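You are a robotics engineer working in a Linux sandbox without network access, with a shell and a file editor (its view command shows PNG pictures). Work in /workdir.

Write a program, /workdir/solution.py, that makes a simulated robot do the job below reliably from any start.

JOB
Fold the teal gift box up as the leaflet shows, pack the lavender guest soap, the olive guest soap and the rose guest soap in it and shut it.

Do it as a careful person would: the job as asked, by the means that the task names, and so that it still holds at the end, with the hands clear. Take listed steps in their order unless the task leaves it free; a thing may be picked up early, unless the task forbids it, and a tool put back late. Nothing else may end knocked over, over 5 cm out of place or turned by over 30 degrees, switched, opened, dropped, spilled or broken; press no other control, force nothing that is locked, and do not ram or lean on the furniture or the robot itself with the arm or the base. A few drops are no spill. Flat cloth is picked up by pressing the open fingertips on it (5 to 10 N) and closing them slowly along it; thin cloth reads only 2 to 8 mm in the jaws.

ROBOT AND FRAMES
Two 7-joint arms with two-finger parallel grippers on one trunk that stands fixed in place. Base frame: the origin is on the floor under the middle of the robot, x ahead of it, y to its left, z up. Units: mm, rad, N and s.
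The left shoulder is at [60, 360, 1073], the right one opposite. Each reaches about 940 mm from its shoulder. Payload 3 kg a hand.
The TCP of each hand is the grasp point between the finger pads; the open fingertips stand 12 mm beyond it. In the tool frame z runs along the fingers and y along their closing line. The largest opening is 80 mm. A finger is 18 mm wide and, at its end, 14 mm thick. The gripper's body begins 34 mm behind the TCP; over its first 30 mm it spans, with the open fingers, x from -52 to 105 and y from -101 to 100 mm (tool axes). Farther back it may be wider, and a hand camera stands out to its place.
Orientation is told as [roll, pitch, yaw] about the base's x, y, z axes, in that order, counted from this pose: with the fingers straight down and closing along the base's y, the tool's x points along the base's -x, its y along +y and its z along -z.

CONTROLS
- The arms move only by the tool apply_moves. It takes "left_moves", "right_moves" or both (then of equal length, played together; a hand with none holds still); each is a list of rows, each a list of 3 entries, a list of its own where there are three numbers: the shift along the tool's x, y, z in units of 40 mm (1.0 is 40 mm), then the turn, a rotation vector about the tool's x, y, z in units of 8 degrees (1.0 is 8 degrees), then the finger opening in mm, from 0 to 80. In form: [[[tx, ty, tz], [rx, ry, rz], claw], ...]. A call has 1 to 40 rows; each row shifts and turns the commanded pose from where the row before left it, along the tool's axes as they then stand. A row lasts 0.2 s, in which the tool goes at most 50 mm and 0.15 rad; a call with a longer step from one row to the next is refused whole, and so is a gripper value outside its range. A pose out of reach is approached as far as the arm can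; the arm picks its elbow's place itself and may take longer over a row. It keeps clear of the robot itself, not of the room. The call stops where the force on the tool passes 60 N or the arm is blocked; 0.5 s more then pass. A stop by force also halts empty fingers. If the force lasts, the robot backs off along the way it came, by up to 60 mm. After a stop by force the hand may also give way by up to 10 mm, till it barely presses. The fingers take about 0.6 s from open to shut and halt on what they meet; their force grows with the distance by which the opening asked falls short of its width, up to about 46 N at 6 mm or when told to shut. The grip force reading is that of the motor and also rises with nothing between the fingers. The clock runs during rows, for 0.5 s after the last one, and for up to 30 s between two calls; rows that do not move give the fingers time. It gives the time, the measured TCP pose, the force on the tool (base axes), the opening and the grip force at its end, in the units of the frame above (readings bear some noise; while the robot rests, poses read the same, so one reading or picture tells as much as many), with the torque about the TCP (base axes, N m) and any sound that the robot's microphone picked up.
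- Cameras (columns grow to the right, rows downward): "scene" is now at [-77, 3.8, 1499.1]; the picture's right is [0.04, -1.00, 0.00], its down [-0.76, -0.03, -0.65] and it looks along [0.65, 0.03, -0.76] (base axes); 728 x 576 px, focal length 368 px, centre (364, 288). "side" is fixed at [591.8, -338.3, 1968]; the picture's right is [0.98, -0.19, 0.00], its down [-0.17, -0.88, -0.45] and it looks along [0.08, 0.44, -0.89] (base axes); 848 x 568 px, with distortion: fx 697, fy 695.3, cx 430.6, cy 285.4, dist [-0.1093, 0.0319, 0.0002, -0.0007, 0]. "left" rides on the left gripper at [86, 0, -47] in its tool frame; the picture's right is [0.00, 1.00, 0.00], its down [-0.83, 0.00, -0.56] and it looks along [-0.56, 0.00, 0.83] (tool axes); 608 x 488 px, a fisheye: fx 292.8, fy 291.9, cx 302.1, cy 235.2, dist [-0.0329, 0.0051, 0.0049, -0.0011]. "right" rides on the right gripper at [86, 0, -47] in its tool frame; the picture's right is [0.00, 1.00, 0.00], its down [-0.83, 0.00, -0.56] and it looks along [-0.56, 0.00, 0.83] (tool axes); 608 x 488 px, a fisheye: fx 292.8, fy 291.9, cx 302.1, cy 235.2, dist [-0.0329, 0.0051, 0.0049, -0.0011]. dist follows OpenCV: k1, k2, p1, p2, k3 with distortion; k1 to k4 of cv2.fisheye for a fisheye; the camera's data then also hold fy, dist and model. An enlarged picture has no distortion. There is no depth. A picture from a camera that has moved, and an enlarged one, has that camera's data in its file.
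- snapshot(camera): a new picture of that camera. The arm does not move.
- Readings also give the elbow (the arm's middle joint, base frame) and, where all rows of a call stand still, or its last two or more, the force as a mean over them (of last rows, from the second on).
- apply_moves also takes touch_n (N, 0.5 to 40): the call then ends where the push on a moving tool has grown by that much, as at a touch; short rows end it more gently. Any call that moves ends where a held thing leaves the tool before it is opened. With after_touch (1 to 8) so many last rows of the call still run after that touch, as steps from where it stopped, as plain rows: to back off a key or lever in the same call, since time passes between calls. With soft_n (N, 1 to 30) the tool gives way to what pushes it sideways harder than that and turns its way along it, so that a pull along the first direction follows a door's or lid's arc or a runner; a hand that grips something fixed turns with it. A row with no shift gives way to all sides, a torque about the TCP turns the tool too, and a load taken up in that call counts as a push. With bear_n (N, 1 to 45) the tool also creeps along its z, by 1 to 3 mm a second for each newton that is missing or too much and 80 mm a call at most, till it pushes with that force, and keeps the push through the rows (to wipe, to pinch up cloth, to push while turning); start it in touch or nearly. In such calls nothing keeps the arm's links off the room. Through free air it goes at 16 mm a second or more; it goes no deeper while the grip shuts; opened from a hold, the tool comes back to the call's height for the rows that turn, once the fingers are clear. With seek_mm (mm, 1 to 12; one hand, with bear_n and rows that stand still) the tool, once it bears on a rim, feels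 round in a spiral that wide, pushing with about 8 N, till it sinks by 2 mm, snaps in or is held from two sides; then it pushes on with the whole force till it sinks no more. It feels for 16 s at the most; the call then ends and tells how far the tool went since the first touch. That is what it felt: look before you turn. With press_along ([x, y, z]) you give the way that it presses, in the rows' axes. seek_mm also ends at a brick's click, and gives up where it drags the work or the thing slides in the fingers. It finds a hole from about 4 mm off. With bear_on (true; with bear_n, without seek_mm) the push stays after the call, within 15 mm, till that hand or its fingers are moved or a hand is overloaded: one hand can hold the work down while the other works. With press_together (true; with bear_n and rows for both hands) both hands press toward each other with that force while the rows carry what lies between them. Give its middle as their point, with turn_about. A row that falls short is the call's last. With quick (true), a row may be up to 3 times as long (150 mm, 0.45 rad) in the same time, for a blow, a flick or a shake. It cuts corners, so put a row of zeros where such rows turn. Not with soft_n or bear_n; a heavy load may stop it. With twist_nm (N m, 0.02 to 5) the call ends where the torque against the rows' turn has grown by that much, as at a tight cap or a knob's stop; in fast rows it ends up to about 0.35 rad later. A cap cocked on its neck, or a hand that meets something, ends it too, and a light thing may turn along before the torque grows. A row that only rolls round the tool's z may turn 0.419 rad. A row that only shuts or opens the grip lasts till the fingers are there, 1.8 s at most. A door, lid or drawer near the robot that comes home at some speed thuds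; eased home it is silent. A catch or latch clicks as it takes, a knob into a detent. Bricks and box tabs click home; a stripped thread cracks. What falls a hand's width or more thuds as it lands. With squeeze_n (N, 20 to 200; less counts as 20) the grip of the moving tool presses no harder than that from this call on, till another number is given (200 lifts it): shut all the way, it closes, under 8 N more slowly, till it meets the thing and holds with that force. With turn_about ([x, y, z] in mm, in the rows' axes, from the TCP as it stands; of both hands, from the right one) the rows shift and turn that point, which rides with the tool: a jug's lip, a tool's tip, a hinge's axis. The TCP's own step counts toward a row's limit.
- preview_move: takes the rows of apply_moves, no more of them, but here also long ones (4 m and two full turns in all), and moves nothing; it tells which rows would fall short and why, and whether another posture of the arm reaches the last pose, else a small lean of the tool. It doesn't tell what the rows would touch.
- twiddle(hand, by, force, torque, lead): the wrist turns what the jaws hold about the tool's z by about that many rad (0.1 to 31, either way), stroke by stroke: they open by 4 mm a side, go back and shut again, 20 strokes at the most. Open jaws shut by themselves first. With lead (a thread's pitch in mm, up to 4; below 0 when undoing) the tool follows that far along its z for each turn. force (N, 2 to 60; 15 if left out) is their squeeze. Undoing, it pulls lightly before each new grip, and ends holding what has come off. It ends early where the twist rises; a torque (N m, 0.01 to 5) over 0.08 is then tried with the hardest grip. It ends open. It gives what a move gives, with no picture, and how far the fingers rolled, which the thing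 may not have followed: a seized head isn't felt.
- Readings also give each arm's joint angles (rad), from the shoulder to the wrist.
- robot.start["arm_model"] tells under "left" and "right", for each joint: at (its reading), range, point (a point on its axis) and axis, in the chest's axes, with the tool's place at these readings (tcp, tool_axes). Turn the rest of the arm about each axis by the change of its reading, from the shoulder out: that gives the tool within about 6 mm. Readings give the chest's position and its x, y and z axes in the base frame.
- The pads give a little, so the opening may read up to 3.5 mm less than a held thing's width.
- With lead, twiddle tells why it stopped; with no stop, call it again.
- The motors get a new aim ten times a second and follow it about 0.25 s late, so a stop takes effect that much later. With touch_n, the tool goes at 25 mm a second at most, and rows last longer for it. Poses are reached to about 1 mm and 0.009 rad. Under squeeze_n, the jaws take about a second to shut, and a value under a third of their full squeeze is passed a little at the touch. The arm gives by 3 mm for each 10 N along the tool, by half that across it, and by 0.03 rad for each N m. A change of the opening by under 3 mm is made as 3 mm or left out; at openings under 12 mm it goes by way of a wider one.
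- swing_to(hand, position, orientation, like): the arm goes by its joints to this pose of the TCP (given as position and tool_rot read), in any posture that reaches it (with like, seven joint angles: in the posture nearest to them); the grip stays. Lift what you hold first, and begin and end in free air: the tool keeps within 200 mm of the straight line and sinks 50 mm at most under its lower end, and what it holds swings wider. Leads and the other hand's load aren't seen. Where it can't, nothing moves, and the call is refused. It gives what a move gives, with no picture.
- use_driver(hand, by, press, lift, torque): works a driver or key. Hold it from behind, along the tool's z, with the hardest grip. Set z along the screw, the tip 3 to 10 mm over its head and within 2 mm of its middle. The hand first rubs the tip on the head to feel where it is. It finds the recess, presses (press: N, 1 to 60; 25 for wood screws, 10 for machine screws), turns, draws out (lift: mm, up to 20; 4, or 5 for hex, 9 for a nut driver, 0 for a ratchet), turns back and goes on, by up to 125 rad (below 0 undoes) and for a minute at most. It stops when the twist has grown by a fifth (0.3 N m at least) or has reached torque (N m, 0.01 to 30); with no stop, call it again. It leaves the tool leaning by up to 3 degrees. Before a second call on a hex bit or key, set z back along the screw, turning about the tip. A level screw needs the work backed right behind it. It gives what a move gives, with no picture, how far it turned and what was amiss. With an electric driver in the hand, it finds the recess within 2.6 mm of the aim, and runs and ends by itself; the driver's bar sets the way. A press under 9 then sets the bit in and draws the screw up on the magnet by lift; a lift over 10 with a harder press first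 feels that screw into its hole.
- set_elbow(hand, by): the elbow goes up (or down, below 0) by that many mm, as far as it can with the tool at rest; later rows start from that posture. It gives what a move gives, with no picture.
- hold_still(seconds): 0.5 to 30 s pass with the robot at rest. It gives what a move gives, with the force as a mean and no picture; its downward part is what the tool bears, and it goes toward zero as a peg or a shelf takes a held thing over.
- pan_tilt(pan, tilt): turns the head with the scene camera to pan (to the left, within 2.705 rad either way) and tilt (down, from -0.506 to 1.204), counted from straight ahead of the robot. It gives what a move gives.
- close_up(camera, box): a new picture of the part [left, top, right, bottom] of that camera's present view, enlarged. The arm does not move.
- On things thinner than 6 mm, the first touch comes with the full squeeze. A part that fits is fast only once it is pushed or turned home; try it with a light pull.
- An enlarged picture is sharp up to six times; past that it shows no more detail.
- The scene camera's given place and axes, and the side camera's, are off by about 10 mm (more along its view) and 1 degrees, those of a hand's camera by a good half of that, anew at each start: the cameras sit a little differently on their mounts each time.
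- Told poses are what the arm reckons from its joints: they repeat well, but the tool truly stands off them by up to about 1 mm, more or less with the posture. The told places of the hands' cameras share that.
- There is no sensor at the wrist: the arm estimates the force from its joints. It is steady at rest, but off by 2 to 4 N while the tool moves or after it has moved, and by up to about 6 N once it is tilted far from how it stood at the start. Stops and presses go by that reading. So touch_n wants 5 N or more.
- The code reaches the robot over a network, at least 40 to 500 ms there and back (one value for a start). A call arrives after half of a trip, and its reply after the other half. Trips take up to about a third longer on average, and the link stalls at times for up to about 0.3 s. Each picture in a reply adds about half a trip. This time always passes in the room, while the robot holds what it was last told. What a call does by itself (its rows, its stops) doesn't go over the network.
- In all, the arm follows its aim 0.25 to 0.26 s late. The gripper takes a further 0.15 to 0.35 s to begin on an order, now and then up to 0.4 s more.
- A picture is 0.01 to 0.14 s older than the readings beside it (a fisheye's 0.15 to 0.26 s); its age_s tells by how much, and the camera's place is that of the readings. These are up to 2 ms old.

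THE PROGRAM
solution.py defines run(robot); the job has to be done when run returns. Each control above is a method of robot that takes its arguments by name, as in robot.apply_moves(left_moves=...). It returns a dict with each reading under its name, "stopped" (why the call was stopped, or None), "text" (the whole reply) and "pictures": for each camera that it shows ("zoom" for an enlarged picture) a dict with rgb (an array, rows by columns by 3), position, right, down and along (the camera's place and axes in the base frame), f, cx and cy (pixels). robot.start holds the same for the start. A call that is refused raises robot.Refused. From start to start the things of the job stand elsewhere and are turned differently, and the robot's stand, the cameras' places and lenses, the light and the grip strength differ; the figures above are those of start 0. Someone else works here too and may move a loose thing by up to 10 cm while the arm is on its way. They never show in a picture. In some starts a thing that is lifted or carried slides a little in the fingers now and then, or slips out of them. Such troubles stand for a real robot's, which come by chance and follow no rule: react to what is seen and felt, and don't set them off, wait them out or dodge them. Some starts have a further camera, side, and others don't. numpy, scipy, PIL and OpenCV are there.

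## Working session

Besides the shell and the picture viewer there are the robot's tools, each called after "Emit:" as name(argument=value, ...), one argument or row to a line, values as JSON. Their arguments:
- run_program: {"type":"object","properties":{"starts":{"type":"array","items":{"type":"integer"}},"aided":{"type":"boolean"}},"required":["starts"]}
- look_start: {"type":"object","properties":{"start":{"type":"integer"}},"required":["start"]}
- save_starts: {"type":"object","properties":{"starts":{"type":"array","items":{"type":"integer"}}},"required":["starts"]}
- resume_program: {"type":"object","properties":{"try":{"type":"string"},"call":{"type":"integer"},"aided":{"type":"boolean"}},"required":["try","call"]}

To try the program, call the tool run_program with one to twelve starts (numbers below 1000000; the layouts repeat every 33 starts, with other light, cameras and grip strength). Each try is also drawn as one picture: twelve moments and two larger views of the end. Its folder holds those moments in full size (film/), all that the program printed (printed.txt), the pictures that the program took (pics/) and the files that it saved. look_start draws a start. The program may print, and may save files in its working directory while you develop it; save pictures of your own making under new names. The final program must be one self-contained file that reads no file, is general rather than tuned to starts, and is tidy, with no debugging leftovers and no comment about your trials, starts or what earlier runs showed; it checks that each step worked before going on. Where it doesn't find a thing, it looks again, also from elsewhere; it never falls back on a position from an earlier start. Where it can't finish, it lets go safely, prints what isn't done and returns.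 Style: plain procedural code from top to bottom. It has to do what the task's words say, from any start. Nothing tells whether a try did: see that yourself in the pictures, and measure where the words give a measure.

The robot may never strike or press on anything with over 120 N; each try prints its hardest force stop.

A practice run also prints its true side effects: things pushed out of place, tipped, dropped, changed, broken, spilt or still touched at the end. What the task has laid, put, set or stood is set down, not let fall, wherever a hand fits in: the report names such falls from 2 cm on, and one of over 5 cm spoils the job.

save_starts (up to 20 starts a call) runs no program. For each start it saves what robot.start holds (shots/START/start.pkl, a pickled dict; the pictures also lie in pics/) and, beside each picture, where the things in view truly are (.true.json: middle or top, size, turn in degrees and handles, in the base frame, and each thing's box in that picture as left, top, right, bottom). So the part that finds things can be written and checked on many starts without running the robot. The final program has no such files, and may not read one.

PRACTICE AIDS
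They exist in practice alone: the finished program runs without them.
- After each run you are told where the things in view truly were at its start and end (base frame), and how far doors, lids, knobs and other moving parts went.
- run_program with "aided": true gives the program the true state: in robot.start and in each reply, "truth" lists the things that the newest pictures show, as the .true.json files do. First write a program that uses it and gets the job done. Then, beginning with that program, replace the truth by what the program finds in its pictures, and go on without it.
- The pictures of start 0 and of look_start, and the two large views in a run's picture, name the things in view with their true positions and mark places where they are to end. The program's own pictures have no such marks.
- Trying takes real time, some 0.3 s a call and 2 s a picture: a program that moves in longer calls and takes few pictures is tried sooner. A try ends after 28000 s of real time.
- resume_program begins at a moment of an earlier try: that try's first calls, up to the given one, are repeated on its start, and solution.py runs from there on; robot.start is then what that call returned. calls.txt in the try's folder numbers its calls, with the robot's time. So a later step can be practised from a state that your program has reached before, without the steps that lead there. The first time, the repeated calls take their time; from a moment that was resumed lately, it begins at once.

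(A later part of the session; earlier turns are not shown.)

Emit:
run_program(
  starts=[1048,1049,1050,1051,1052,1053,1054,1055],
  aided=true,
)

```text
start 1048: the program ran to its end; ended at 1190 s after 505 calls; force stops 0; side effects: none; picture: runs/103_start1048/film.png
truly, at the start (base frame, mm): teal gift box middle [676.0, 58.0, 736.0], turned 2.0 degrees; lavender guest soap middle [627.0, -171.0, 755.0], turned -170.0 degrees; teal gift box inside top [676.0, 60.0, 738.0], turned 2.0 degrees; olive guest soap middle [635.0, -243.0, 755.0], turned -173.0 degrees; rose guest soap middle [643.0, -314.0, 755.0], turned -176.0 degrees; teal gift box left back ear middle [553.0, 140.0, 736.0], turned to 0.0 degrees (shut 90.0, open 0.0); teal gift box left side middle [555.0, 55.0, 736.0], turned to 0.0 degrees (shut 90.0, open 0.0); hand towel middle [513.0, -522.0, 1168.0], its own corners [[394.0, -497.0, 1040.0], [624.0, -561.0, 1041.0], [628.0, -538.0, 1050.0], [400.0, -487.0, 1051.0]], 6% lying open; teal gift box left lid wing middle [562.0, 224.0, 736.0], turned to 0.0 degrees (shut 90.0, open 0.0); teal gift box left front ear middle [558.0, -32.0, 736.0], turned to -0.0 degrees (shut 90.0, open 0.0); teal gift box back wall middle [674.0, 144.0, 736.0], turned to -0.0 degrees (shut 90.0, open 0.0); soap drying board middle [635.0, -243.0, 740.0], turned -173.0 degrees; teal gift box lid middle [672.0, 224.0, 736.0], turned to -0.0 degrees (shut 90.0, open 0.0); teal gift box front wall middle [678.0, -28.0, 736.0], turned to -0.0 degrees (shut 90.0, open 0.0); teal gift box wall top middle [679.0, -55.0, 736.0], turned to -0.0 degrees (shut 90.0, open 0.0); teal gift box lid flap middle [670.0, 300.0, 736.0], turned to 0.0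 degrees (shut 90.0, open 0.0)
truly, at the end (base frame, mm): teal gift box middle [777.0, 162.0, 778.0], turned 96.0 degrees; lavender guest soap middle [627.0, -171.0, 755.0], turned -170.0 degrees; teal gift box inside top [774.0, 162.0, 778.0], turned 96.0 degrees; olive guest soap middle [635.0, -243.0, 755.0], turned -173.0 degrees; rose guest soap middle [643.0, -314.0, 755.0], turned -176.0 degrees; hand towel middle [513.0, -522.0, 1168.0], its own corners [[394.0, -497.0, 1040.0], [624.0, -561.0, 1041.0], [628.0, -538.0, 1050.0], [400.0, -487.0, 1051.0]], 6% lying open
truly, parts that move: teal gift box left back ear turns from 90 (shut) to 0 (open) degrees: 0 at the start, 0 to 149 on the way, 86.1 at the end; teal gift box left side turns from 90 (shut) to 0 (open) degrees: 0 at the start, 0 to 134.1 on the way, 89.2 at the end; teal gift box left lid wing turns from 90 (shut) to 0 (open) degrees: 0 at the start, -0.1 to 160.2 on the way, 94.1 at the end; teal gift box left front ear turns from 90 (shut) to 0 (open) degrees: -0 at the start, -0.1 to 129.8 on the way, 89.6 at the end; teal gift box back wall turns from 90 (shut) to 0 (open) degrees: -0 at the start, -0.5 to 90.5 on the way, 42.2 at the end; teal gift box lid turns from 90 (shut) to 0 (open) degrees: -0 at the start, -0.3 to 0.5 on the way, -0 at the end; teal gift box front wall turns from 90 (shut) to 0 (open) degrees: -0 at the start, -0 to 93.3 on the way, 89.4 at the end; teal gift box wall top turns from 90 (shut) to 0 (open) degrees: -0 at the start, -0.3 to 98.8 on the way, 90 at the end
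fold_flap: the flap did not stay folded
fold_flap: the flap did not stay folded
fold_flap: the flap did not stay folded
fold_flap: the flap did not stay folded
Not done: folding the flap, standing the box on its floor, packing the lavender soap, packing the olive soap, packing the rose soap, checking that all soaps are in, shutting the lid

start 1049: the program ran to its end; ended at 1076 s after 527 calls; force stops 0; side effects: none; picture: runs/103_start1049/film.png
truly, at the start (base frame, mm): teal gift box middle [621.0, 178.0, 736.0], turned -81.0 degrees; lavender guest soap middle [809.0, -26.0, 755.0], turned 136.0 degrees; teal gift box inside top [623.0, 178.0, 737.0], turned -81.0 degrees; olive guest soap middle [756.0, -75.0, 755.0], turned 133.0 degrees; rose guest soap middle [703.0, -124.0, 755.0], turned 130.0 degrees; soap drying board middle [756.0, -75.0, 739.0], turned 133.0 degrees; teal gift box right front ear middle [555.0, 44.0, 736.0], turned to -0.0 degrees (shut 90.0, open 0.0); hand towel middle [675.0, -394.0, 1167.0], its own corners [[555.0, -411.0, 1039.0], [793.0, -392.0, 1041.0], [789.0, -369.0, 1049.0], [557.0, -400.0, 1050.0]], 6% lying open; teal gift box left side middle [601.0, 297.0, 736.0], turned to 0.0 degrees (shut 90.0, open 0.0); teal gift box right side middle [641.0, 59.0, 736.0], turned to 0.0 degrees (shut 90.0, open 0.0); teal gift box left back ear middle [685.0, 311.0, 736.0], turned to 0.0 degrees (shut 90.0, open 0.0); teal gift box left front ear middle [515.0, 282.0, 736.0], turned to -0.0 degrees (shut 90.0, open 0.0); teal gift box back wall middle [706.0, 192.0, 736.0], turned to -0.0 degrees (shut 90.0, open 0.0); teal gift box front wall middle [536.0, 164.0, 736.0], turned to -0.0 degrees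 (shut 90.0, open 0.0); teal gift box wall top middle [509.0, 159.0, 736.0], turned to -0.0 degrees (shut 90.0, open 0.0); teal gift box left lid wing middle [770.0, 314.0, 736.0], turned to 0.0 degrees (shut 90.0, open 0.0)
truly, at the end (base frame, mm): teal gift box middle [574.0, 85.0, 736.0], turned 4.0 degrees; lavender guest soap middle [615.0, 96.0, 748.0], turned 94.0 degrees; teal gift box inside top [574.0, 87.0, 737.0], turned 4.0 degrees; olive guest soap middle [572.0, 95.0, 748.0], turned 93.0 degrees; rose guest soap middle [530.0, 93.0, 748.0], turned 93.0 degrees; hand towel middle [675.0, -394.0, 1167.0], its own corners [[555.0, -411.0, 1039.0], [793.0, -392.0, 1041.0], [789.0, -369.0, 1049.0], [557.0, -400.0, 1050.0]], 6% lying open
truly, parts that move: teal gift box right front ear turns from 90 (shut) to 0 (open) degrees: -0 at the start, -0 to 129.4 on the way, 89.6 at the end; teal gift box left side turns from 90 (shut) to 0 (open) degrees: 0 at the start, 0 to 133.3 on the way, 89.8 at the end; teal gift box right side turns from 90 (shut) to 0 (open) degrees: 0 at the start, 0 to 133.9 on the way, 89.8 at the end; teal gift box left back ear turns from 90 (shut) to 0 (open) degrees: 0 at the start, 0 to 150 on the way, 89.4 at the end; teal gift box left front ear turns from 90 (shut) to 0 (open) degrees: -0 at the start, -0 to 129 on the way, 89.6 at the end; teal gift box back wall turns from 90 (shut) to 0 (open) degrees: -0 at the start, -0.6 to 90.5 on the way, 87.6 at the end; teal gift box front wall turns from 90 (shut) to 0 (open) degrees: -0 at the start, -0 to 90.5 on the way, 89.4 at the end; teal gift box wall top turns from 90 (shut) to 0 (open) degrees: -0 at the start, -1 to 98.2 on the way, 93.6 at the end
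pack_soap: the fingers did not get the rose soap
The box is folded, packed and shut.

start 1050: the program ran to its end; ended at 1182 s after 519 calls; force stops 0; side effects: none; picture: runs/103_start1050/film.png
truly, at the start (base frame, mm): teal gift box middle [548.0, 308.0, 739.0], turned -32.0 degrees; lavender guest soap middle [579.0, 71.0, 758.0], turned -102.0 degrees; teal gift box inside top [549.0, 309.0, 741.0], turned -32.0 degrees; olive guest soap middle [649.0, 52.0, 758.0], turned -105.0 degrees; rose guest soap middle [718.0, 33.0, 758.0], turned -108.0 degrees; hand towel middle [644.0, -289.0, 1171.0], its own corners [[525.0, -311.0, 1043.0], [762.0, -281.0, 1044.0], [756.0, -259.0, 1053.0], [526.0, -300.0, 1054.0]], 6% lying open; teal gift box back wall middle [594.0, 381.0, 739.0], turned to -0.0 degrees (shut 90.0, open 0.0); teal gift box left side middle [446.0, 372.0, 739.0], turned to 0.0 degrees (shut 90.0, open 0.0); teal gift box left back ear middle [491.0, 444.0, 739.0], turned to 0.0 degrees (shut 90.0, open 0.0); teal gift box lid middle [636.0, 449.0, 739.0], turned to -0.0 degrees (shut 90.0, open 0.0); teal gift box front wall middle [503.0, 235.0, 739.0], turned to -0.0 degrees (shut 90.0, open 0.0); teal gift box left lid wing middle [545.0, 509.0, 739.0], turned to 0.0 degrees (shut 90.0, open 0.0); teal gift box left front ear middle [400.0, 298.0, 739.0], turned to -0.0 degrees (shut 90.0, open 0.0); teal gift box wall top middle [488.0, 212.0, 739.0], turned to -0.0 degrees (shut 90.0, open 0.0); teal gift box right side middle [650.0, 244.0, 739.0], turned to 0.0 degrees (shut 90.0, open 0.0); teal gift box right back ear middle [695.0, 316.0, 739.0], turned to 0.0 degrees (shut 90.0, open 0.0)
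truly, at the end (base frame, mm): teal gift box middle [462.0, 255.0, 739.0], turned 10.0 degrees; lavender guest soap middle [501.0, 269.0, 751.0], turned -80.0 degrees; teal gift box inside top [461.0, 257.0, 741.0], turned 10.0 degrees; olive guest soap middle [459.0, 261.0, 751.0], turned -80.0 degrees; rose guest soap middle [418.0, 255.0, 751.0], turned -81.0 degrees; hand towel middle [644.0, -289.0, 1171.0], its own corners [[525.0, -311.0, 1043.0], [762.0, -281.0, 1044.0], [756.0, -259.0, 1053.0], [526.0, -300.0, 1054.0]], 6% lying open; teal gift box left back ear middle [383.0, 301.0, 763.0], turned to 89.4 degrees (shut 90.0, open 0.0); teal gift box back wall middle [451.0, 317.0, 764.0], turned to 87.6 degrees (shut 90.0, open 0.0); teal gift box lid middle [460.0, 262.0, 784.0], turned to 95.7 degrees (shut 90.0, open 0.0); teal gift box right back ear middle [520.0, 324.0, 763.0], turned to 89.4 degrees (shut 90.0, open 0.0); teal gift box left lid wing middle [371.0, 245.0, 766.0], turned to 93.9 degrees (shut 90.0, open 0.0); teal gift box left side middle [366.0, 238.0, 764.0], turned to 89.8 degrees (shut 90.0, open 0.0); teal gift box right lid wing middle [550.0, 276.0, 766.0], turned to 93.0 degrees (shut 90.0, open 0.0); teal gift box wall top middle [472.0, 197.0, 787.0], turned to 91.4 degrees (shut 90.0, open 0.0); teal gift box right side middle [557.0, 271.0, 764.0], turned to 89.8 degrees (shut 90.0, open 0.0); teal gift box left front ear middle [405.0, 186.0, 764.0], turned to 89.6 degrees (shut 90.0, open 0.0)
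truly, parts that move: teal gift box back wall turns from 90 (shut) to 0 (open) degrees: -0 at the start, -0.6 to 90.5 on the way, 87.6 at the end; teal gift box left side turns from 90 (shut) to 0 (open) degrees: 0 at the start, 0 to 133.4 on the way, 89.8 at the end; teal gift box left back ear turns from 90 (shut) to 0 (open) degrees: 0 at the start, 0 to 149.9 on the way, 89.4 at the end; teal gift box lid turns from 90 (shut) to 0 (open) degrees: -0 at the start, -0.4 to 95.7 on the way, 95.7 at the end; teal gift box front wall turns from 90 (shut) to 0 (open) degrees: -0 at the start, -0 to 92.4 on the way, 89.4 at the end; teal gift box left lid wing turns from 90 (shut) to 0 (open) degrees: 0 at the start, 0 to 161.3 on the way, 93.9 at the end; teal gift box left front ear turns from 90 (shut) to 0 (open) degrees: -0 at the start, -0 to 126.7 on the way, 89.6 at the end; teal gift box wall top turns from 90 (shut) to 0 (open) degrees: -0 at the start, -0.4 to 98.2 on the way, 91.4 at the end
The box is folded, packed and shut.

start 1051: the program ran to its end; ended at 696 s after 342 calls; force stops 0; side effects: none; picture: runs/103_start1051/film.png
truly, at the start (base frame, mm): teal gift box middle [691.0, 135.0, 743.0], turned -40.0 degrees; lavender guest soap middle [661.0, -167.0, 762.0], turned 60.0 degrees; teal gift box inside top [692.0, 136.0, 744.0], turned -40.0 degrees; olive guest soap middle [600.0, -128.0, 762.0], turned 57.0 degrees; rose guest soap middle [540.0, -89.0, 762.0], turned 54.0 degrees; hand towel middle [591.0, -427.0, 1174.0], its own corners [[470.0, -423.0, 1046.0], [708.0, -445.0, 1048.0], [707.0, -421.0, 1056.0], [474.0, -412.0, 1057.0]], 6% lying open; soap drying board middle [600.0, -128.0, 746.0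], turned 57.0 degrees; teal gift box left front ear middle [542.0, 146.0, 743.0], turned to -0.0 degrees (shut 90.0, open 0.0); teal gift box left side middle [598.0, 213.0, 743.0], turned to 0.0 degrees (shut 90.0, open 0.0); teal gift box left back ear middle [654.0, 278.0, 743.0], turned to 0.0 degrees (shut 90.0, open 0.0); teal gift box front wall middle [635.0, 70.0, 743.0], turned to -0.0 degrees (shut 90.0, open 0.0); teal gift box wall top middle [618.0, 49.0, 743.0], turned to -0.0 degrees (shut 90.0, open 0.0); teal gift box inner wall middle [600.0, 28.0, 743.0], turned to -0.0 degrees (shut 90.0, open 0.0); teal gift box right front ear middle [726.0, -9.0, 743.0], turned to -0.0 degrees (shut 90.0, open 0.0); teal gift box back wall middle [746.0, 201.0, 743.0], turned to -0.0 degrees (shut 90.0, open 0.0); teal gift box left lid wing middle [716.0, 335.0, 743.0], turned to 0.0 degrees (shut 90.0, open 0.0)
truly, at the end (base frame, mm): teal gift box middle [541.0, 251.0, 743.0], turned -80.0 degrees; lavender guest soap middle [661.0, -167.0, 762.0], turned 60.0 degrees; teal gift box inside top [542.0, 252.0, 744.0], turned -80.0 degrees; olive guest soap middle [600.0, -128.0, 762.0], turned 57.0 degrees; rose guest soap middle [540.0, -89.0, 762.0], turned 54.0 degrees; teal gift box inner wall middle [465.0, 239.0, 805.0], turned to 43.1 degrees (shut 90.0, open 0.0); teal gift box right front ear middle [489.0, 167.0, 772.0], turned to 77.4 degrees (shut 90.0, open 0.0); teal gift box wall top middle [450.0, 236.0, 784.0], turned to 35.0 degrees (shut 90.0, open 0.0); teal gift box left back ear middle [587.0, 335.0, 772.0], turned to 87.2 degrees (shut 90.0, open 0.0); teal gift box front wall middle [465.0, 239.0, 762.0], turned to 51.5 degrees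 (shut 90.0, open 0.0); teal gift box back wall middle [625.0, 265.0, 743.0], turned to -0.0 degrees (shut 90.0, open 0.0); teal gift box right side middle [558.0, 151.0, 766.0], turned to 77.0 degrees (shut 90.0, open 0.0); teal gift box right back ear middle [612.0, 187.0, 772.0], turned to 87.2 degrees (shut 90.0, open 0.0); teal gift box lid middle [705.0, 279.0, 743.0], turned to 0.0 degrees (shut 90.0, open 0.0); teal gift box left side middle [524.0, 351.0, 766.0], turned to 78.2 degrees (shut 90.0, open 0.0); teal gift box left lid wing middle [689.0, 387.0, 743.0], turned to 0.1 degrees (shut 90.0, open 0.0)
truly, parts that move: teal gift box left front ear turns from 90 (shut) to 0 (open) degrees: -0 at the start, -0 to 131.4 on the way, 78.1 at the end; teal gift box left side turns from 90 (shut) to 0 (open) degrees: 0 at the start, 0 to 133.7 on the way, 78.2 at the end; teal gift box left back ear turns from 90 (shut) to 0 (open) degrees: 0 at the start, 0 to 149.7 on the way, 87.2 at the end; teal gift box front wall turns from 90 (shut) to 0 (open) degrees: -0 at the start, -0 to 94.8 on the way, 51.5 at the end; teal gift box wall top turns from 90 (shut) to 0 (open) degrees: -0 at the start, -0.6 to 61.8 on the way, 35 at the end; teal gift box inner wall turns from 90 (shut) to 0 (open) degrees: -0 at the start, -0.8 to 70.9 on the way, 43.1 at the end; teal gift box right front ear turns from 90 (shut) to 0 (open) degrees: -0 at the start, -0 to 131.4 on the way, 77.4 at the end; teal gift box back wall turns from 90 (shut) to 0 (open) degrees: -0 at the start, -0 to -0 on the way, -0 at the end
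roll_front: the inner wall does not go down over the ears
roll_front: the inner wall does not go down over the ears
roll_front: the inner wall does not go down over the ears
roll_front: the inner wall does not go down over the ears
Not done: rolling the front wall, turning the box, folding the back wall, laying the lid on the table, folding a wing, folding a wing, folding the flap, standing the box on its floor, packing the lavender soap, packing the olive soap, packing the rose soap, checking that all soaps are in, shutting the lid

start 1052: the program ran to its end; ended at 1427 s after 598 calls; force stops 0; side effects: none; picture: runs/103_start1052/film.png
truly, at the start (base frame, mm): teal gift box middle [603.0, 430.0, 734.0], turned 48.0 degrees; lavender guest soap middle [666.0, 162.0, 753.0], turned -152.0 degrees; teal gift box inside top [602.0, 431.0, 735.0], turned 48.0 degrees; olive guest soap middle [696.0, 96.0, 753.0], turned -155.0 degrees; rose guest soap middle [726.0, 31.0, 753.0], turned -158.0 degrees; teal gift box left back ear middle [459.0, 398.0, 734.0], turned to 0.0 degrees (shut 90.0, open 0.0); teal gift box left side middle [522.0, 341.0, 734.0], turned to 0.0 degrees (shut 90.0, open 0.0); teal gift box left lid wing middle [404.0, 462.0, 734.0], turned to 0.0 degrees (shut 90.0, open 0.0); hand towel middle [689.0, -209.0, 1165.0], its own corners [[573.0, -243.0, 1037.0], [806.0, -190.0, 1039.0], [798.0, -168.0, 1047.0], [573.0, -232.0, 1048.0]], 6% lying open; teal gift box back wall middle [539.0, 488.0, 734.0], turned to -0.0 degrees (shut 90.0, open 0.0); teal gift box lid middle [480.0, 542.0, 734.0], turned to -0.0 degrees (shut 90.0, open 0.0); teal gift box left front ear middle [587.0, 282.0, 734.0],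 turned to -0.0 degrees (shut 90.0, open 0.0); teal gift box front wall middle [666.0, 373.0, 734.0], turned to -0.0 degrees (shut 90.0, open 0.0); teal gift box lid flap middle [423.0, 593.0, 734.0], turned to 0.0 degrees (shut 90.0, open 0.0); soap drying board middle [696.0, 96.0, 737.0], turned -155.0 degrees; teal gift box wall top middle [687.0, 354.0, 734.0], turned to -0.0 degrees (shut 90.0, open 0.0)
truly, at the end (base frame, mm): teal gift box middle [463.0, 245.0, 734.0], turned 14.0 degrees; lavender guest soap middle [501.0, 261.0, 746.0], turned -77.0 degrees; teal gift box inside top [462.0, 247.0, 735.0], turned 14.0 degrees; olive guest soap middle [459.0, 252.0, 746.0], turned -76.0 degrees; rose guest soap middle [418.0, 242.0, 746.0], turned -77.0 degrees; hand towel middle [689.0, -209.0, 1165.0], its own corners [[573.0, -243.0, 1037.0], [806.0, -190.0, 1039.0], [798.0, -168.0, 1047.0], [573.0, -232.0, 1048.0]], 6% lying open; teal gift box left back ear middle [381.0, 285.0, 758.0], turned to 89.5 degrees (shut 90.0, open 0.0); teal gift box back wall middle [447.0, 306.0, 758.0], turned to 87.6 degrees (shut 90.0, open 0.0); teal gift box lid middle [461.0, 252.0, 779.0], turned to 95.1 degrees (shut 90.0, open 0.0); teal gift box right back ear middle [516.0, 319.0, 758.0], turned to 89.5 degrees (shut 90.0, open 0.0); teal gift box left lid wing middle [373.0, 228.0, 762.0], turned to 92.2 degrees (shut 90.0, open 0.0); teal gift box left side middle [369.0, 222.0, 758.0], turned to 89.7 degrees (shut 90.0, open 0.0); teal gift box right lid wing middle [550.0, 272.0, 762.0], turned to 92.6 degrees (shut 90.0, open 0.0); teal gift box wall top middle [477.0, 188.0, 782.0], turned to 90.1 degrees (shut 90.0, open 0.0); teal gift box right side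 middle [556.0, 268.0, 758.0], turned to 89.7 degrees (shut 90.0, open 0.0); teal gift box lid flap middle [475.0, 196.0, 757.0], turned to 84.5 degrees (shut 90.0, open 0.0)
truly, parts that move: teal gift box left back ear turns from 90 (shut) to 0 (open) degrees: 0 at the start, 0 to 148.7 on the way, 89.5 at the end; teal gift box left side turns from 90 (shut) to 0 (open) degrees: 0 at the start, 0 to 133.7 on the way, 89.7 at the end; teal gift box left lid wing turns from 90 (shut) to 0 (open) degrees: 0 at the start, -0.1 to 160.2 on the way, 92.2 at the end; teal gift box back wall turns from 90 (shut) to 0 (open) degrees: -0 at the start, -0.6 to 90.6 on the way, 87.6 at the end; teal gift box lid turns from 90 (shut) to 0 (open) degrees: -0 at the start, -0.4 to 95.1 on the way, 95.1 at the end; teal gift box left front ear turns from 90 (shut) to 0 (open) degrees: -0 at the start, -0 to 130.3 on the way, 89.6 at the end; teal gift box front wall turns from 90 (shut) to 0 (open) degrees: -0 at the start, -0 to 94.5 on the way, 89.4 at the end; teal gift box lid flap turns from 90 (shut) to 0 (open) degrees: 0 at the start, 0 to 116.5 on the way, 84.5 at the end
The box is folded, packed and shut.

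start 1053: the program ran to its end; ended at 1047 s after 497 calls; force stops 0; side effects: none; picture: runs/103_start1053/film.png
truly, at the start (base frame, mm): teal gift box middle [602.0, -52.0, 737.0], turned -124.0 degrees; lavender guest soap middle [432.0, -271.0, 756.0], turned -123.0 degrees; teal gift box inside top [604.0, -53.0, 739.0], turned -124.0 degrees; olive guest soap middle [491.0, -314.0, 756.0], turned -126.0 degrees; rose guest soap middle [549.0, -356.0, 756.0], turned -129.0 degrees; hand towel middle [455.0, -639.0, 1168.0], its own corners [[335.0, -620.0, 1040.0], [568.0, -671.0, 1042.0], [571.0, -648.0, 1050.0], [341.0, -610.0, 1052.0]], 6% lying open; soap drying board middle [491.0, -314.0, 741.0], turned -126.0 degrees; teal gift box inner wall middle [487.0, 27.0, 737.0], turned to -0.0 degrees (shut 90.0, open 0.0); teal gift box wall top middle [509.0, 12.0, 737.0], turned to -0.0 degrees (shut 90.0, open 0.0); teal gift box front wall middle [532.0, -4.0, 737.0], turned to -0.0 degrees (shut 90.0, open 0.0); teal gift box left front ear middle [598.0, 96.0, 737.0], turned to -0.0 degrees (shut 90.0, open 0.0); teal gift box right front ear middle [462.0, -102.0, 737.0], turned to -0.0 degrees (shut 90.0, open 0.0); teal gift box left side middle [671.0, 47.0, 737.0], turned to 0.0 degrees (shut 90.0, open 0.0); teal gift box right side middle [534.0, -152.0, 737.0], turned to 0.0 degrees (shut 90.0, open 0.0); teal gift box right back ear middle [604.0, -200.0, 737.0], turned to 0.0 degrees (shut 90.0, open 0.0); teal gift box back wall middle [673.0, -101.0, 737.0], turned to -0.0 degrees (shut 90.0, open 0.0)
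truly, at the end (base frame, mm): teal gift box middle [589.0, -37.0, 737.0], turned 0.0 degrees; lavender guest soap middle [631.0, -29.0, 749.0], turned -90.0 degrees; teal gift box inside top [589.0, -35.0, 739.0], turned 0.0 degrees; olive guest soap middle [587.0, -29.0, 749.0], turned -90.0 degrees; rose guest soap middle [545.0, -31.0, 749.0], turned 89.0 degrees; hand towel middle [455.0, -639.0, 1168.0], its own corners [[335.0, -620.0, 1040.0], [568.0, -671.0, 1042.0], [571.0, -648.0, 1050.0], [341.0, -610.0, 1052.0]], 6% lying open; soap drying board middle [491.0, -314.0, 741.0], turned -126.0 degrees; teal gift box left front ear middle [522.0, -96.0, 761.0], turned to 89.6 degrees (shut 90.0, open 0.0); teal gift box wall top middle [589.0, -96.0, 785.0], turned to 90.7 degrees (shut 90.0, open 0.0); teal gift box left side middle [493.0, -37.0, 761.0], turned to 89.8 degrees (shut 90.0, open 0.0)
truly, parts that move: teal gift box inner wall turns from 90 (shut) to 0 (open) degrees: -0 at the start, -0.2 to 112.7 on the way, 88.5 at the end; teal gift box wall top turns from 90 (shut) to 0 (open) degrees: -0 at the start, -0.1 to 90.8 on the way, 90.7 at the end; teal gift box front wall turns from 90 (shut) to 0 (open) degrees: -0 at the start, -0 to 94.2 on the way, 89.4 at the end; teal gift box left front ear turns from 90 (shut) to 0 (open) degrees: -0 at the start, -0 to 130.9 on the way, 89.6 at the end; teal gift box right front ear turns from 90 (shut) to 0 (open) degrees: -0 at the start, -0 to 131.7 on the way, 89.6 at the end; teal gift box left side turns from 90 (shut) to 0 (open) degrees: 0 at the start, 0 to 133 on the way, 89.8 at the end; teal gift box right side turns from 90 (shut) to 0 (open) degrees: 0 at the start, 0 to 133.1 on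 the way, 89.8 at the end; teal gift box right back ear turns from 90 (shut) to 0 (open) degrees: 0 at the start, 0 to 150 on the way, 89.5 at the end
The box is folded, packed and shut.

start 1054: the program ran to its end; ended at 1122 s after 487 calls; force stops 0; side effects: none; picture: runs/103_start1054/film.png
truly, at the start (base frame, mm): teal gift box middle [480.0, 136.0, 746.0], turned -99.0 degrees; lavender guest soap middle [604.0, -171.0, 765.0], turned 110.0 degrees; teal gift box inside top [482.0, 136.0, 747.0], turned -99.0 degrees; olive guest soap middle [535.0, -192.0, 765.0], turned 107.0 degrees; rose guest soap middle [466.0, -213.0, 765.0], turned 104.0 degrees; soap drying board middle [535.0, -192.0, 749.0], turned 107.0 degrees; teal gift box left lid wing middle [664.0, 218.0, 746.0], turned to 0.0 degrees (shut 90.0, open 0.0); teal gift box left back ear middle [583.0, 242.0, 746.0], turned to 0.0 degrees (shut 90.0, open 0.0); hand towel middle [527.0, -481.0, 1177.0], its own corners [[406.0, -482.0, 1049.0], [644.0, -493.0, 1051.0], [642.0, -470.0, 1059.0], [409.0, -471.0, 1060.0]], 6% lying open; teal gift box lid middle [644.0, 110.0, 746.0], turned to -0.0 degrees (shut 90.0, open 0.0); teal gift box lid flap middle [719.0, 99.0, 746.0], turned to 0.0 degrees (shut 90.0, open 0.0); teal gift box back wall middle [565.0, 123.0, 746.0], turned to -0.0 degrees (shut 90.0, open 0.0); teal gift box left side middle [499.0, 255.0, 746.0], turned to 0.0 degrees (shut 90.0, open 0.0); teal gift box right lid wing middle [630.0, 2.0, 746.0], turned to 0.0 degrees (shut 90.0, open 0.0); teal gift box right back ear middle [546.0, 4.0, 746.0], turned to 0.0 degrees (shut 90.0, open 0.0); teal gift box left front ear middle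 [412.0, 269.0, 746.0], turned to -0.0 degrees (shut 90.0, open 0.0)
truly, at the end (base frame, mm): teal gift box middle [550.0, 94.0, 746.0], turned 3.0 degrees; lavender guest soap middle [590.0, 104.0, 758.0], turned 92.0 degrees; teal gift box inside top [550.0, 96.0, 747.0], turned 3.0 degrees; olive guest soap middle [546.0, 102.0, 758.0], turned 92.0 degrees; rose guest soap middle [504.0, 99.0, 758.0], turned 92.0 degrees; hand towel middle [527.0, -481.0, 1177.0], its own corners [[406.0, -482.0, 1049.0], [644.0, -493.0, 1051.0], [642.0, -470.0, 1059.0], [409.0, -471.0, 1060.0]], 6% lying open; soap drying board middle [535.0, -192.0, 749.0], turned 107.0 degrees
truly, parts that move: teal gift box left lid wing turns from 90 (shut) to 0 (open) degrees: 0 at the start, 0 to 160 on the way, 93.4 at the end; teal gift box left back ear turns from 90 (shut) to 0 (open) degrees: 0 at the start, 0 to 150.1 on the way, 89.5 at the end; teal gift box lid turns from 90 (shut) to 0 (open) degrees: -0 at the start, -0.4 to 95.7 on the way, 95.7 at the end; teal gift box lid flap turns from 90 (shut) to 0 (open) degrees: 0 at the start, 0 to 115.4 on the way, 83.9 at the end; teal gift box back wall turns from 90 (shut) to 0 (open) degrees: -0 at the start, -0.6 to 90.5 on the way, 87.6 at the end; teal gift box left side turns from 90 (shut) to 0 (open) degrees: 0 at the start, 0 to 133 on the way, 89.8 at the end; teal gift box right lid wing turns from 90 (shut) to 0 (open) degrees: 0 at the start, 0 to 159.9 on the way, 93.2 at the end; teal gift box right back ear turns from 90 (shut) to 0 (open) degrees: 0 at the start, 0 to 150.2 on the way, 89.5 at the end
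The box is folded, packed and shut.

start 1055: the program ran to its end; ended at 1104 s after 531 calls; force stops 0; side effects: none; picture: runs/103_start1055/film.png
truly, at the start (base frame, mm): teal gift box middle [677.0, 38.0, 737.0], turned -9.0 degrees; lavender guest soap middle [615.0, -229.0, 756.0], turned 158.0 degrees; teal gift box inside top [678.0, 39.0, 738.0], turned -9.0 degrees; olive guest soap middle [584.0, -294.0, 756.0], turned 155.0 degrees; rose guest soap middle [553.0, -359.0, 756.0], turned 152.0 degrees; teal gift box lid middle [703.0, 202.0, 737.0], turned to -0.0 degrees (shut 90.0, open 0.0); teal gift box back wall middle [691.0, 122.0, 737.0], turned to -0.0 degrees (shut 90.0, open 0.0); teal gift box left lid wing middle [595.0, 221.0, 737.0], turned to 0.0 degrees (shut 90.0, open 0.0); teal gift box left back ear middle [571.0, 140.0, 737.0], turned to 0.0 degrees (shut 90.0, open 0.0); hand towel middle [529.0, -573.0, 1168.0], its own corners [[410.0, -553.0, 1040.0], [643.0, -607.0, 1042.0], [645.0, -584.0, 1050.0], [415.0, -543.0, 1051.0]], 6% lying open; teal gift box lid flap middle [715.0, 277.0, 737.0], turned to 0.0 degrees (shut 90.0, open 0.0); teal gift box right lid wing middle [812.0, 188.0, 737.0], turned to 0.0 degrees (shut 90.0, open 0.0); teal gift box left side middle [558.0, 56.0, 737.0], turned to 0.0 degrees (shut 90.0, open 0.0); soap drying board middle [584.0, -294.0, 740.0], turned 155.0 degrees; teal gift box right back ear middle [809.0, 103.0, 737.0], turned to 0.0 degrees (shut 90.0, open 0.0); teal gift box right side middle [796.0, 19.0, 737.0], turned to 0.0 degrees (shut 90.0, open 0.0)
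truly, at the end (base frame, mm): teal gift box middle [622.0, 15.0, 737.0], turned -10.0 degrees; lavender guest soap middle [663.0, 15.0, 749.0], turned 79.0 degrees; teal gift box inside top [622.0, 17.0, 738.0], turned -10.0 degrees; olive guest soap middle [621.0, 23.0, 749.0], turned 79.0 degrees; rose guest soap middle [579.0, 31.0, 749.0], turned 80.0 degrees; hand towel middle [529.0, -573.0, 1168.0], its own corners [[410.0, -553.0, 1040.0], [643.0, -607.0, 1042.0], [645.0, -584.0, 1050.0], [415.0, -543.0, 1051.0]], 6% lying open; soap drying board middle [584.0, -294.0, 740.0], turned 155.0 degrees
truly, parts that move: teal gift box lid turns from 90 (shut) to 0 (open) degrees: -0 at the start, -0.4 to 95.6 on the way, 95.6 at the end; teal gift box back wall turns from 90 (shut) to 0 (open) degrees: -0 at the start, -0.6 to 90.5 on the way, 87.6 at the end; teal gift box left lid wing turns from 90 (shut) to 0 (open) degrees: 0 at the start, 0 to 159 on the way, 91.8 at the end; teal gift box left back ear turns from 90 (shut) to 0 (open) degrees: 0 at the start, 0 to 150.6 on the way, 89.4 at the end; teal gift box lid flap turns from 90 (shut) to 0 (open) degrees: 0 at the start, 0 to 115.8 on the way, 84 at the end; teal gift box right lid wing turns from 90 (shut) to 0 (open) degrees: 0 at the start, 0 to 160.6 on the way, 92.7 at the end; teal gift box left side turns from 90 (shut) to 0 (open) degrees: 0 at the start, 0 to 131.9 on the way, 89.8 at the end; teal gift box right back ear turns from 90 (shut) to 0 (open) degrees: 0 at the start, 0 to 150.7 on the way, 89.4 at the end
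The box is folded, packed and shut.
```

```bash
cd /workdir && awk '/## done 7/,0' runs/103_start1051/log.txt | grep -v "park\|close_up" | cut -c1-180 | sed -n 1,62p; grep -E "^## (look|done)" runs/103_start1051/log.txt | cut -c1-150
```

```text
## done 7 fold_ears 200 t413
201 t417 roll_front/hold_down/press_on/travel L [-156.9  -50.9  227. ] F [-2 -1  2] g79.7
202 t419 ll_front/hold_down/press_on/travel/swing swing left [-1.1  0.7  1.3  2.2 -0.8  0.8 -0.8]
203 t421 roll_front/hold_down/press_on/travel L [-7.9 97.1 15.2] F [ 0 -1  1] g79.7
204 t424 roll_front/hold_down/press_on/touch_down L [-7.6 97.8  4.6] F [0 0 3] g79.7 touch
205 t425 roll_front/hold_down/press_on/bear L [-7.6 97.9  4.1] F [-2 -6 24] g79.7
206 t427 roll_front/lift_edge/come_down/travel R [ 318.5 -235.9  257.8] F [ 0 -1  0] g0.0
207 t429 l_front/lift_edge/come_down/travel/swing swing right [ 0.3  0.4  0.8  2.1 -0.4  0.8 -0.5]
208 t431 roll_front/lift_edge/come_down/travel R [  53.1 -182.7    9.3] F [0 0 1] g0.0
209 t434 roll_front/lift_edge/come_down R [  52.9 -183.9   -4.9] F [ 0 -2 -1] g0.0 RFE=70
210 t435 roll_front/lift_edge/come_down R [  53.1 -182.8   -1. ] F [-1 -1 -1] g0.0 RFE=72
211 t437 roll_front/lift_edge/bear R [  53.6 -176.7   -3.1] F [  0 -11   0] g0.0 RFE=76 WT=-1 IW=-1 box=(539,250,743,-81,0)
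212 t442 roll_front/lift_edge R [  53.4 -146.7   48.1] F [ 2 -5  3] g0.0 RFE=67 WT=47 IW=16
213 t443 roll_front/lift_edge R [  53.2 -188.2   32.4] F [0 1 0] g0.0 WT=20 IW=3
214 t446 roll_front R [  65.3 -210.4    5.4] F [ 0 -2  0] g44.5
215 t450 roll_front R [  66.1 -155.7   47.8] F [-1 -5  2] g44.0 FW=8 WT=58 IW=14
216 t456 roll_front R [ 65.6 -48.7  51.1] F [-1 -3  3] g35.8 LS=75 RS=75 RFE=117 FW=93 WT=59 IW=9
217 t458 roll_front R [ 63.9 -47.5  55.4] F [ 2 -5  4] g35.4 touch LS=78 RS=78 FW=95 WT=56
218 t459 roll_front R [ 65.1 -46.8  50.9] F [-3  0  5] g36.0 RFE=113 WT=59
219 t461 roll_front R [ 63.6 -47.6  54.2] F [ 0 -4  4] g35.4 touch LS=81 RS=81 RFE=109 FW=93 IW=10
220 t462 roll_front R [ 64.6 -47.5  50.4] F [-3 -1  4] g36.0 RFE=106 WT=62
221 t464 roll_front R [ 63.4 -47.7  52.4] F [ 1 -5  5] g35.5 touch LS=83 RS=83 RFE=102 WT=55 IW=25
222 t465 roll_front R [ 65.6 -47.5  49.8] F [-3 -2  3] g35.8 RFE=98 FW=90 IW=24
223 t467 roll_front R [ 64.8 -47.6  48.2] F [0 0 3] g36.2 touch RFE=89 FW=85 WT=53 IW=51
224 t469 roll_front R [ 65.2 -49.3  51.3] F [-2 -4  4] g36.0 LS=81 RS=80 RFE=93 FW=87 WT=42 IW=41
225 t471 roll_front R [ 65.1 -47.1  46.2] F [ 0 -1  3] g35.5 touch LS=83 RS=83 RFE=90 WT=48 IW=64
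226 t473 roll_front R [ 65.5 -49.   50.6] F [-1 -5  5] g35.8 LS=81 RS=80 RFE=94 WT=39 IW=46
227 t475 roll_front R [ 64.1 -46.8  48.6] F [-2 -1  0] g35.7 touch RS=82 RFE=89 WT=44 IW=61
228 t477 roll_front R [ 66.4 -49.4  50.4] F [ 0 -3  5] g35.8 RS=80 RFE=92 WT=40 IW=47
## PRINT roll_front: the inner wall does not go down over the ears
229 t479 let_go R [ 72.9 -74.6  84. ] F [ 1 -1 -2] g35.7 LS=78 RS=77 RFE=77 FW=50 WT=35 IW=38
230 t480 let_go/grip R [ 73.5 -74.6  84.7] F [ 0  0 -2] g79.7
231 t481 let_go/rise R [ 73.6 -73.9 118.8] F [ 0 -1 -2] g79.7
232 t483 let_go L [-15.5  97.6  37.7] F [-1 -1 -1] g79.7
233 t483 let_go/grip L [-15.4  97.7  37.6] F [-1 -1  0] g79.7
234 t485 let_go/rise L [-15.1  97.5 119.9] F [-1 -1  1] g79.7
## look 0.97/0.97 241 t496 [540. 251. -81.] err [ 0.5  0.8 -0.4 -0.1] FW=56/50 WT=90/35 IW=90/38
242 t499 roll_front/hold_down/press_on/travel L [-157.8  -52.6  226.5] F [-1 -2  0] g79.7
243 t502 ll_front/hold_down/press_on/travel/swing swing left [-1.1  0.7  1.3  2.2 -0.8  0.8 -0.8]
244 t504 roll_front/hold_down/press_on/travel L [-7.8 98.1 14.8] F [ 1 -1  0] g79.7
245 t506 roll_front/hold_down/press_on/touch_down L [-7.9 98.2  4.8] F [-1 -1  3] g79.7 touch
246 t508 roll_front/hold_down/press_on/bear L [-7.9 98.3  4.3] F [-3 -8 27] g79.5
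247 t510 roll_front/travel R [ 323.8 -262.2  256.2] F [ 0 -1  1] g43.7
248 t512 roll_front/travel/swing swing right [-0.   0.4  1.1  2.3 -0.4  0.5 -0.4]
249 t514 roll_front/travel R [  66.6 -240.    29.7] F [ 1 -1 -1] g43.7
250 t516 roll_front R [  65.1 -210.4    5.7] F [ 1 -2 -1] g43.7
251 t520 roll_front R [  66.5 -154.5   46.4] F [ 1  0 -1] g43.7
252 t526 roll_front R [ 66.1 -48.2  51.1] F [ 1 -3  0] g35.5 RFE=111 FW=92 WT=38 IW=40
253 t527 roll_front R [ 66.1 -47.6  52.2] F [ 1 -2  1] g35.7 touch LS=80 RS=79 RFE=109 IW=45
254 t529 roll_front R [ 66.2 -48.5  51.5] F [ 2 -5  5] g35.8 RFE=99 FW=90 WT=36 IW=44
255 t530 roll_front R [ 66.  -48.3  50.9] F [ 0 -1  3] g35.8 touch RS=81 RFE=94 FW=88 WT=38 IW=55
256 t532 roll_front R [ 65.8 -49.3  51.1] F [ 2 -4  4] g35.8 WT=39 IW=45
257 t534 roll_front R [ 65.1 -49.   48.4] F [-1 -2  3] g35.5 touch LS=82 RFE=92 WT=41 IW=60
258 t535 roll_front R [ 65.5 -49.1  50.6] F [ 2 -3  4] g35.8 WT=39 IW=45
259 t537 roll_front R [ 64.8 -47.8  47.1] F [ 2 -1  3] g35.7 touch RFE=90 WT=43 IW=62
260 t539 roll_front R [ 65.4 -49.7  51.5] F [ 0 -4  5] g35.8 RFE=93 WT=38 IW=45
261 t541 roll_front R [ 64.2 -46.8  46. ] F [-1 -1  5] g35.7 touch RS=83 WT=43 IW=69
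262 t543 roll_front R [ 65.5 -50.   51. ] F [-1 -4  2] g35.8 RS=80 WT=38 IW=46
263 t546 roll_front R [ 64.  -46.5  45.6] F [-2 -2  2] g35.5 touch RS=83 RFE=90 WT=42 IW=68
264 t548 roll_front R [ 65.7 -49.3  50.6] F [ 1 -3  3] g35.8 RS=80 RFE=93 WT=38 IW=47
## PRINT roll_front: the inner wall does not go down over the ears
265 t549 let_go R [ 73.4 -72.8  85.4] F [ 0  1 -1] g35.7 LS=78 RS=77 RFE=77 FW=51 WT=35 IW=41
## done 1 survey 24 t44
## done 2 map_soaps 33 t44
## look 1.00/1.00 44 t72 [632. 222. -49.] err [ 0.7 -1.2 -0.4  0.5] 
## look 1.00/1.00 55 t97 [570. 293. -61.] err [ 1.6 -1.  -0.4 -0. ] 
## look 1.00/1.00 66 t120 [526. 270. -70.] err [ 2.  -1.  -0.4  0.4] 
## look 1.00/1.00 77 t143 [537. 247. -81.] err [ 1.3 -1.1 -0.4 -0.4] 
## done 3 place_blank 88 t164
## look 1.00/1.00 111 t218 [537. 248. -81.] err [ 0.9  0.3 -0.4 -0.5] LS=78/78
## done 4 fold_side 111 t218
## look 0.99/0.99 136 t276 [537. 249. -81.] err [ 1.1  0.7 -0.4 -0.4] RS=79/77
## done 5 fold_side 136 t276
## look 0.99/0.99 168 t344 [537. 249. -81.] err [ 1.1  0.3 -0.4 -0.4] LS=72/73 LFE=75/67 LBE=85/87
## done 6 fold_ears 168 t344
## look 1.00/1.00 200 t413 [538. 250. -81.] err [ 1.2  0.  -0.4 -0.2] RS=72/72 LFE=75/67 RFE=75/67 RBE=87/87
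## done 7 fold_ears 200 t413
## look 0.97/0.97 241 t496 [540. 251. -81.] err [ 0.5  0.8 -0.4 -0.1] FW=56/50 WT=90/35 IW=90/38
## look 0.96/0.99 277 t566 [540. 251. -81.] err [-0.   0.4 -0.4  0.1] FW=90/51 WT=90/35 IW=90/41
## look 0.98/0.99 313 t636 [541. 251. -81.] err [ 1.   0.5 -0.4  0.3] FW=90/51 WT=90/35 IW=90/42
```

```bash
cd /workdir && awk '/## done 13/,0' runs/103_start1048/log.txt | grep -v "park\|close_up" | cut -c1-180 | sed -n 1,46p; grep -E "^## (look|done)" runs/103_start1048/log.txt | tail -18 | cut -c1-150
```

```text
## done 13 fold_wing 402 t950
403 t953 fold_flap/hold_down/press_on/travel L [219.2 305.3 256.4] F [1 1 1] g35.9
404 t956 old_flap/hold_down/press_on/travel/swing swing left [-0.9  0.7  1.3  2.1 -0.7  1.  -0.8]
405 t958 fold_flap/hold_down/press_on/travel L [ 13.  148.3  14.6] F [-1  2  2] g35.9
406 t961 fold_flap/hold_down/press_on/touch_down L [ 12.6 148.5   4.8] F [0 2 2] g35.9 touch
407 t963 fold_flap/hold_down/press_on/bear L [ 12.5 148.4   4.2] F [ 5 10 29] g35.9
408 t965 ap/fold_panel/lift_edge/come_down/travel R [-263.6  403.3  287.3] F [-1  4  1] g0.0
409 t968 d_panel/lift_edge/come_down/travel/swing swing right [-0.   0.4  0.8  1.9 -0.3  1.  -0.7]
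410 t970 ap/fold_panel/lift_edge/come_down/travel R [-59.3 281.5   9.1] F [1 4 3] g0.0
411 t973 fold_flap/fold_panel/lift_edge/come_down R [-60.1 282.    1.4] F [2 3 3] g0.0 touch
412 t974 fold_flap/fold_panel/lift_edge/come_down R [-59.3 281.4   1.5] F [0 3 1] g0.0
413 t976 fold_flap/fold_panel/lift_edge/bear R [-59.9 275.4   1.8] F [-2 12  2] g0.0
414 t979 fold_flap/fold_panel/lift_edge R [-59.8 262.4  31. ] F [ 1  2 -1] g0.0
415 t981 fold_flap/fold_panel/lift_edge R [-60.1 291.1  30.7] F [1 1 1] g0.0
416 t982 fold_flap/fold_panel R [-59.6 285.8   2.6] F [2 3 0] g0.0
417 t988 fold_flap/fold_panel R [-60.  224.8  26.5] F [ 1  4 -1] g0.0
418 t990 fold_flap/fold_panel/wait
419 t991 fold_flap/fold_panel/rise R [-60.3 224.9  99.9] F [1 3 0] g0.0
## look 0.99/0.98 tip1 427 t1009 [790. 162.  96.] err [-1.6  0.5 -0.   0.5] FL=5/1
## PRINT fold_flap: the flap did not stay folded
## look 0.97/0.97 tip1 428 t1009 [789. 162.  96.] err [-1.7  0.5 -0.   0.5] 
429 t1014 fold_flap/hold_down/press_on/travel L [220.6 303.5 256.3] F [1 0 0] g35.9
430 t1017 old_flap/hold_down/press_on/travel/swing swing left [-0.9  0.7  1.3  2.1 -0.7  1.  -0.7]
431 t1019 fold_flap/hold_down/press_on/travel L [ 12.1 148.2  14.1] F [0 1 3] g35.9
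432 t1022 fold_flap/hold_down/press_on/touch_down L [ 11.4 147.9   4.6] F [0 1 3] g35.9 touch box=(775,161,778,95,42)
433 t1024 fold_flap/hold_down/press_on/bear L [ 11.4 147.8   4.1] F [ 5  9 30] g36.3
434 t1025 ap/fold_panel/lift_edge/come_down/travel R [-262.2  403.7  287.1] F [-1  3  2] g0.0
435 t1028 d_panel/lift_edge/come_down/travel/swing swing right [-0.   0.4  0.8  1.9 -0.3  1.  -0.7]
436 t1030 ap/fold_panel/lift_edge/come_down/travel R [-59.5 281.7   9. ] F [1 2 1] g0.0
437 t1034 fold_flap/fold_panel/lift_edge/come_down R [-59.8 281.    1.4] F [0 2 2] g0.0 touch
438 t1034 fold_flap/fold_panel/lift_edge/come_down R [-60.  281.4   1.6] F [0 3 2] g0.0
439 t1036 fold_flap/fold_panel/lift_edge/bear R [-60.1 273.4   1.3] F [-2 11  3] g0.0
440 t1040 fold_flap/fold_panel/lift_edge R [-60.1 260.1  30.8] F [0 4 2] g0.0
441 t1042 fold_flap/fold_panel/lift_edge R [-59.7 291.7  30.8] F [ 1  2 -2] g0.0
442 t1043 fold_flap/fold_panel R [-59.8 283.    3. ] F [2 5 0] g0.0
443 t1049 fold_flap/fold_panel R [-59.2 222.7  26.6] F [2 3 1] g0.0
444 t1050 fold_flap/fold_panel/wait
445 t1052 fold_flap/fold_panel/rise R [-60.1 222.5  99.4] F [-1  3  0] g0.0
## look 0.97/0.99 tip1 453 t1069 [790. 163.  96.] err [-1.9  0.4 -0.  -0.3] FL=6/1
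## PRINT fold_flap: the flap did not stay folded
## look 0.97/0.97 tip1 454 t1069 [790. 163.  96.] err [-2.1  0.5 -0.  -0.3] 
455 t1074 fold_flap/hold_down/press_on/travel L [220.3 302.3 255.9] F [-1  0  0] g35.9
456 t1077 old_flap/hold_down/press_on/travel/swing swing left [-0.9  0.7  1.3  2.1 -0.7  1.  -0.7]
457 t1080 fold_flap/hold_down/press_on/travel L [ 12.6 147.5  14.7] F [0 1 1] g35.9
458 t1083 fold_flap/hold_down/press_on/touch_down L [ 13.7 147.4   4.8] F [0 1 1] g35.9 touch
459 t1085 fold_flap/hold_down/press_on/bear L [ 13.6 147.3   4.1] F [ 6 10 31] g36.3
## done 8 roll_front 302 t694
## look 1.00/1.00 320 t735 [582.  59. -15.] err [1.  0.2 0.3 0.3] 
## done 9 bring_tray 320 t735
## look 1.00/0.99 340 t791 [581.  60. -15.] err [ 0.1  0.7  0.3 -0.6] BW=40/40
## done 10 fold_back_wall 340 t791
## look 1.00/1.00 tip1 352 t824 [790. 160.  95.] err [ 0.3  1.  -0.  -0.1] 
## done 11 bring_tray 352 t824
## look 1.00/1.00 tip1 377 t887 [791. 160.  95.] err [ 0.6  0.6 -0.  -0.2] RW=93/94
## done 12 fold_wing 377 t887
## look 0.97/0.97 tip1 402 t950 [791. 162.  95.] err [ 0.6  1.1 -0.   0.2] LW=93/94
## done 13 fold_wing 402 t950
## look 0.99/0.98 tip1 427 t1009 [790. 162.  96.] err [-1.6  0.5 -0.   0.5] FL=5/1
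## look 0.97/0.97 tip1 428 t1009 [789. 162.  96.] err [-1.7  0.5 -0.   0.5] 
## look 0.97/0.99 tip1 453 t1069 [790. 163.  96.] err [-1.9  0.4 -0.  -0.3] FL=6/1
## look 0.97/0.97 tip1 454 t1069 [790. 163.  96.] err [-2.1  0.5 -0.  -0.3] 
## look 0.99/0.98 tip1 479 t1130 [791. 164.  96.] err [-1.5  0.1 -0.  -0.1] FL=5/1
## look 0.99/0.99 tip1 480 t1130 [791. 164.  96.] err [-1.6 -0.  -0.  -0.1] 
## look 0.97/0.99 tip1 505 t1189 [790. 165.  96.] err [-2.7  0.8 -0.   0.2] FL=5/0
```

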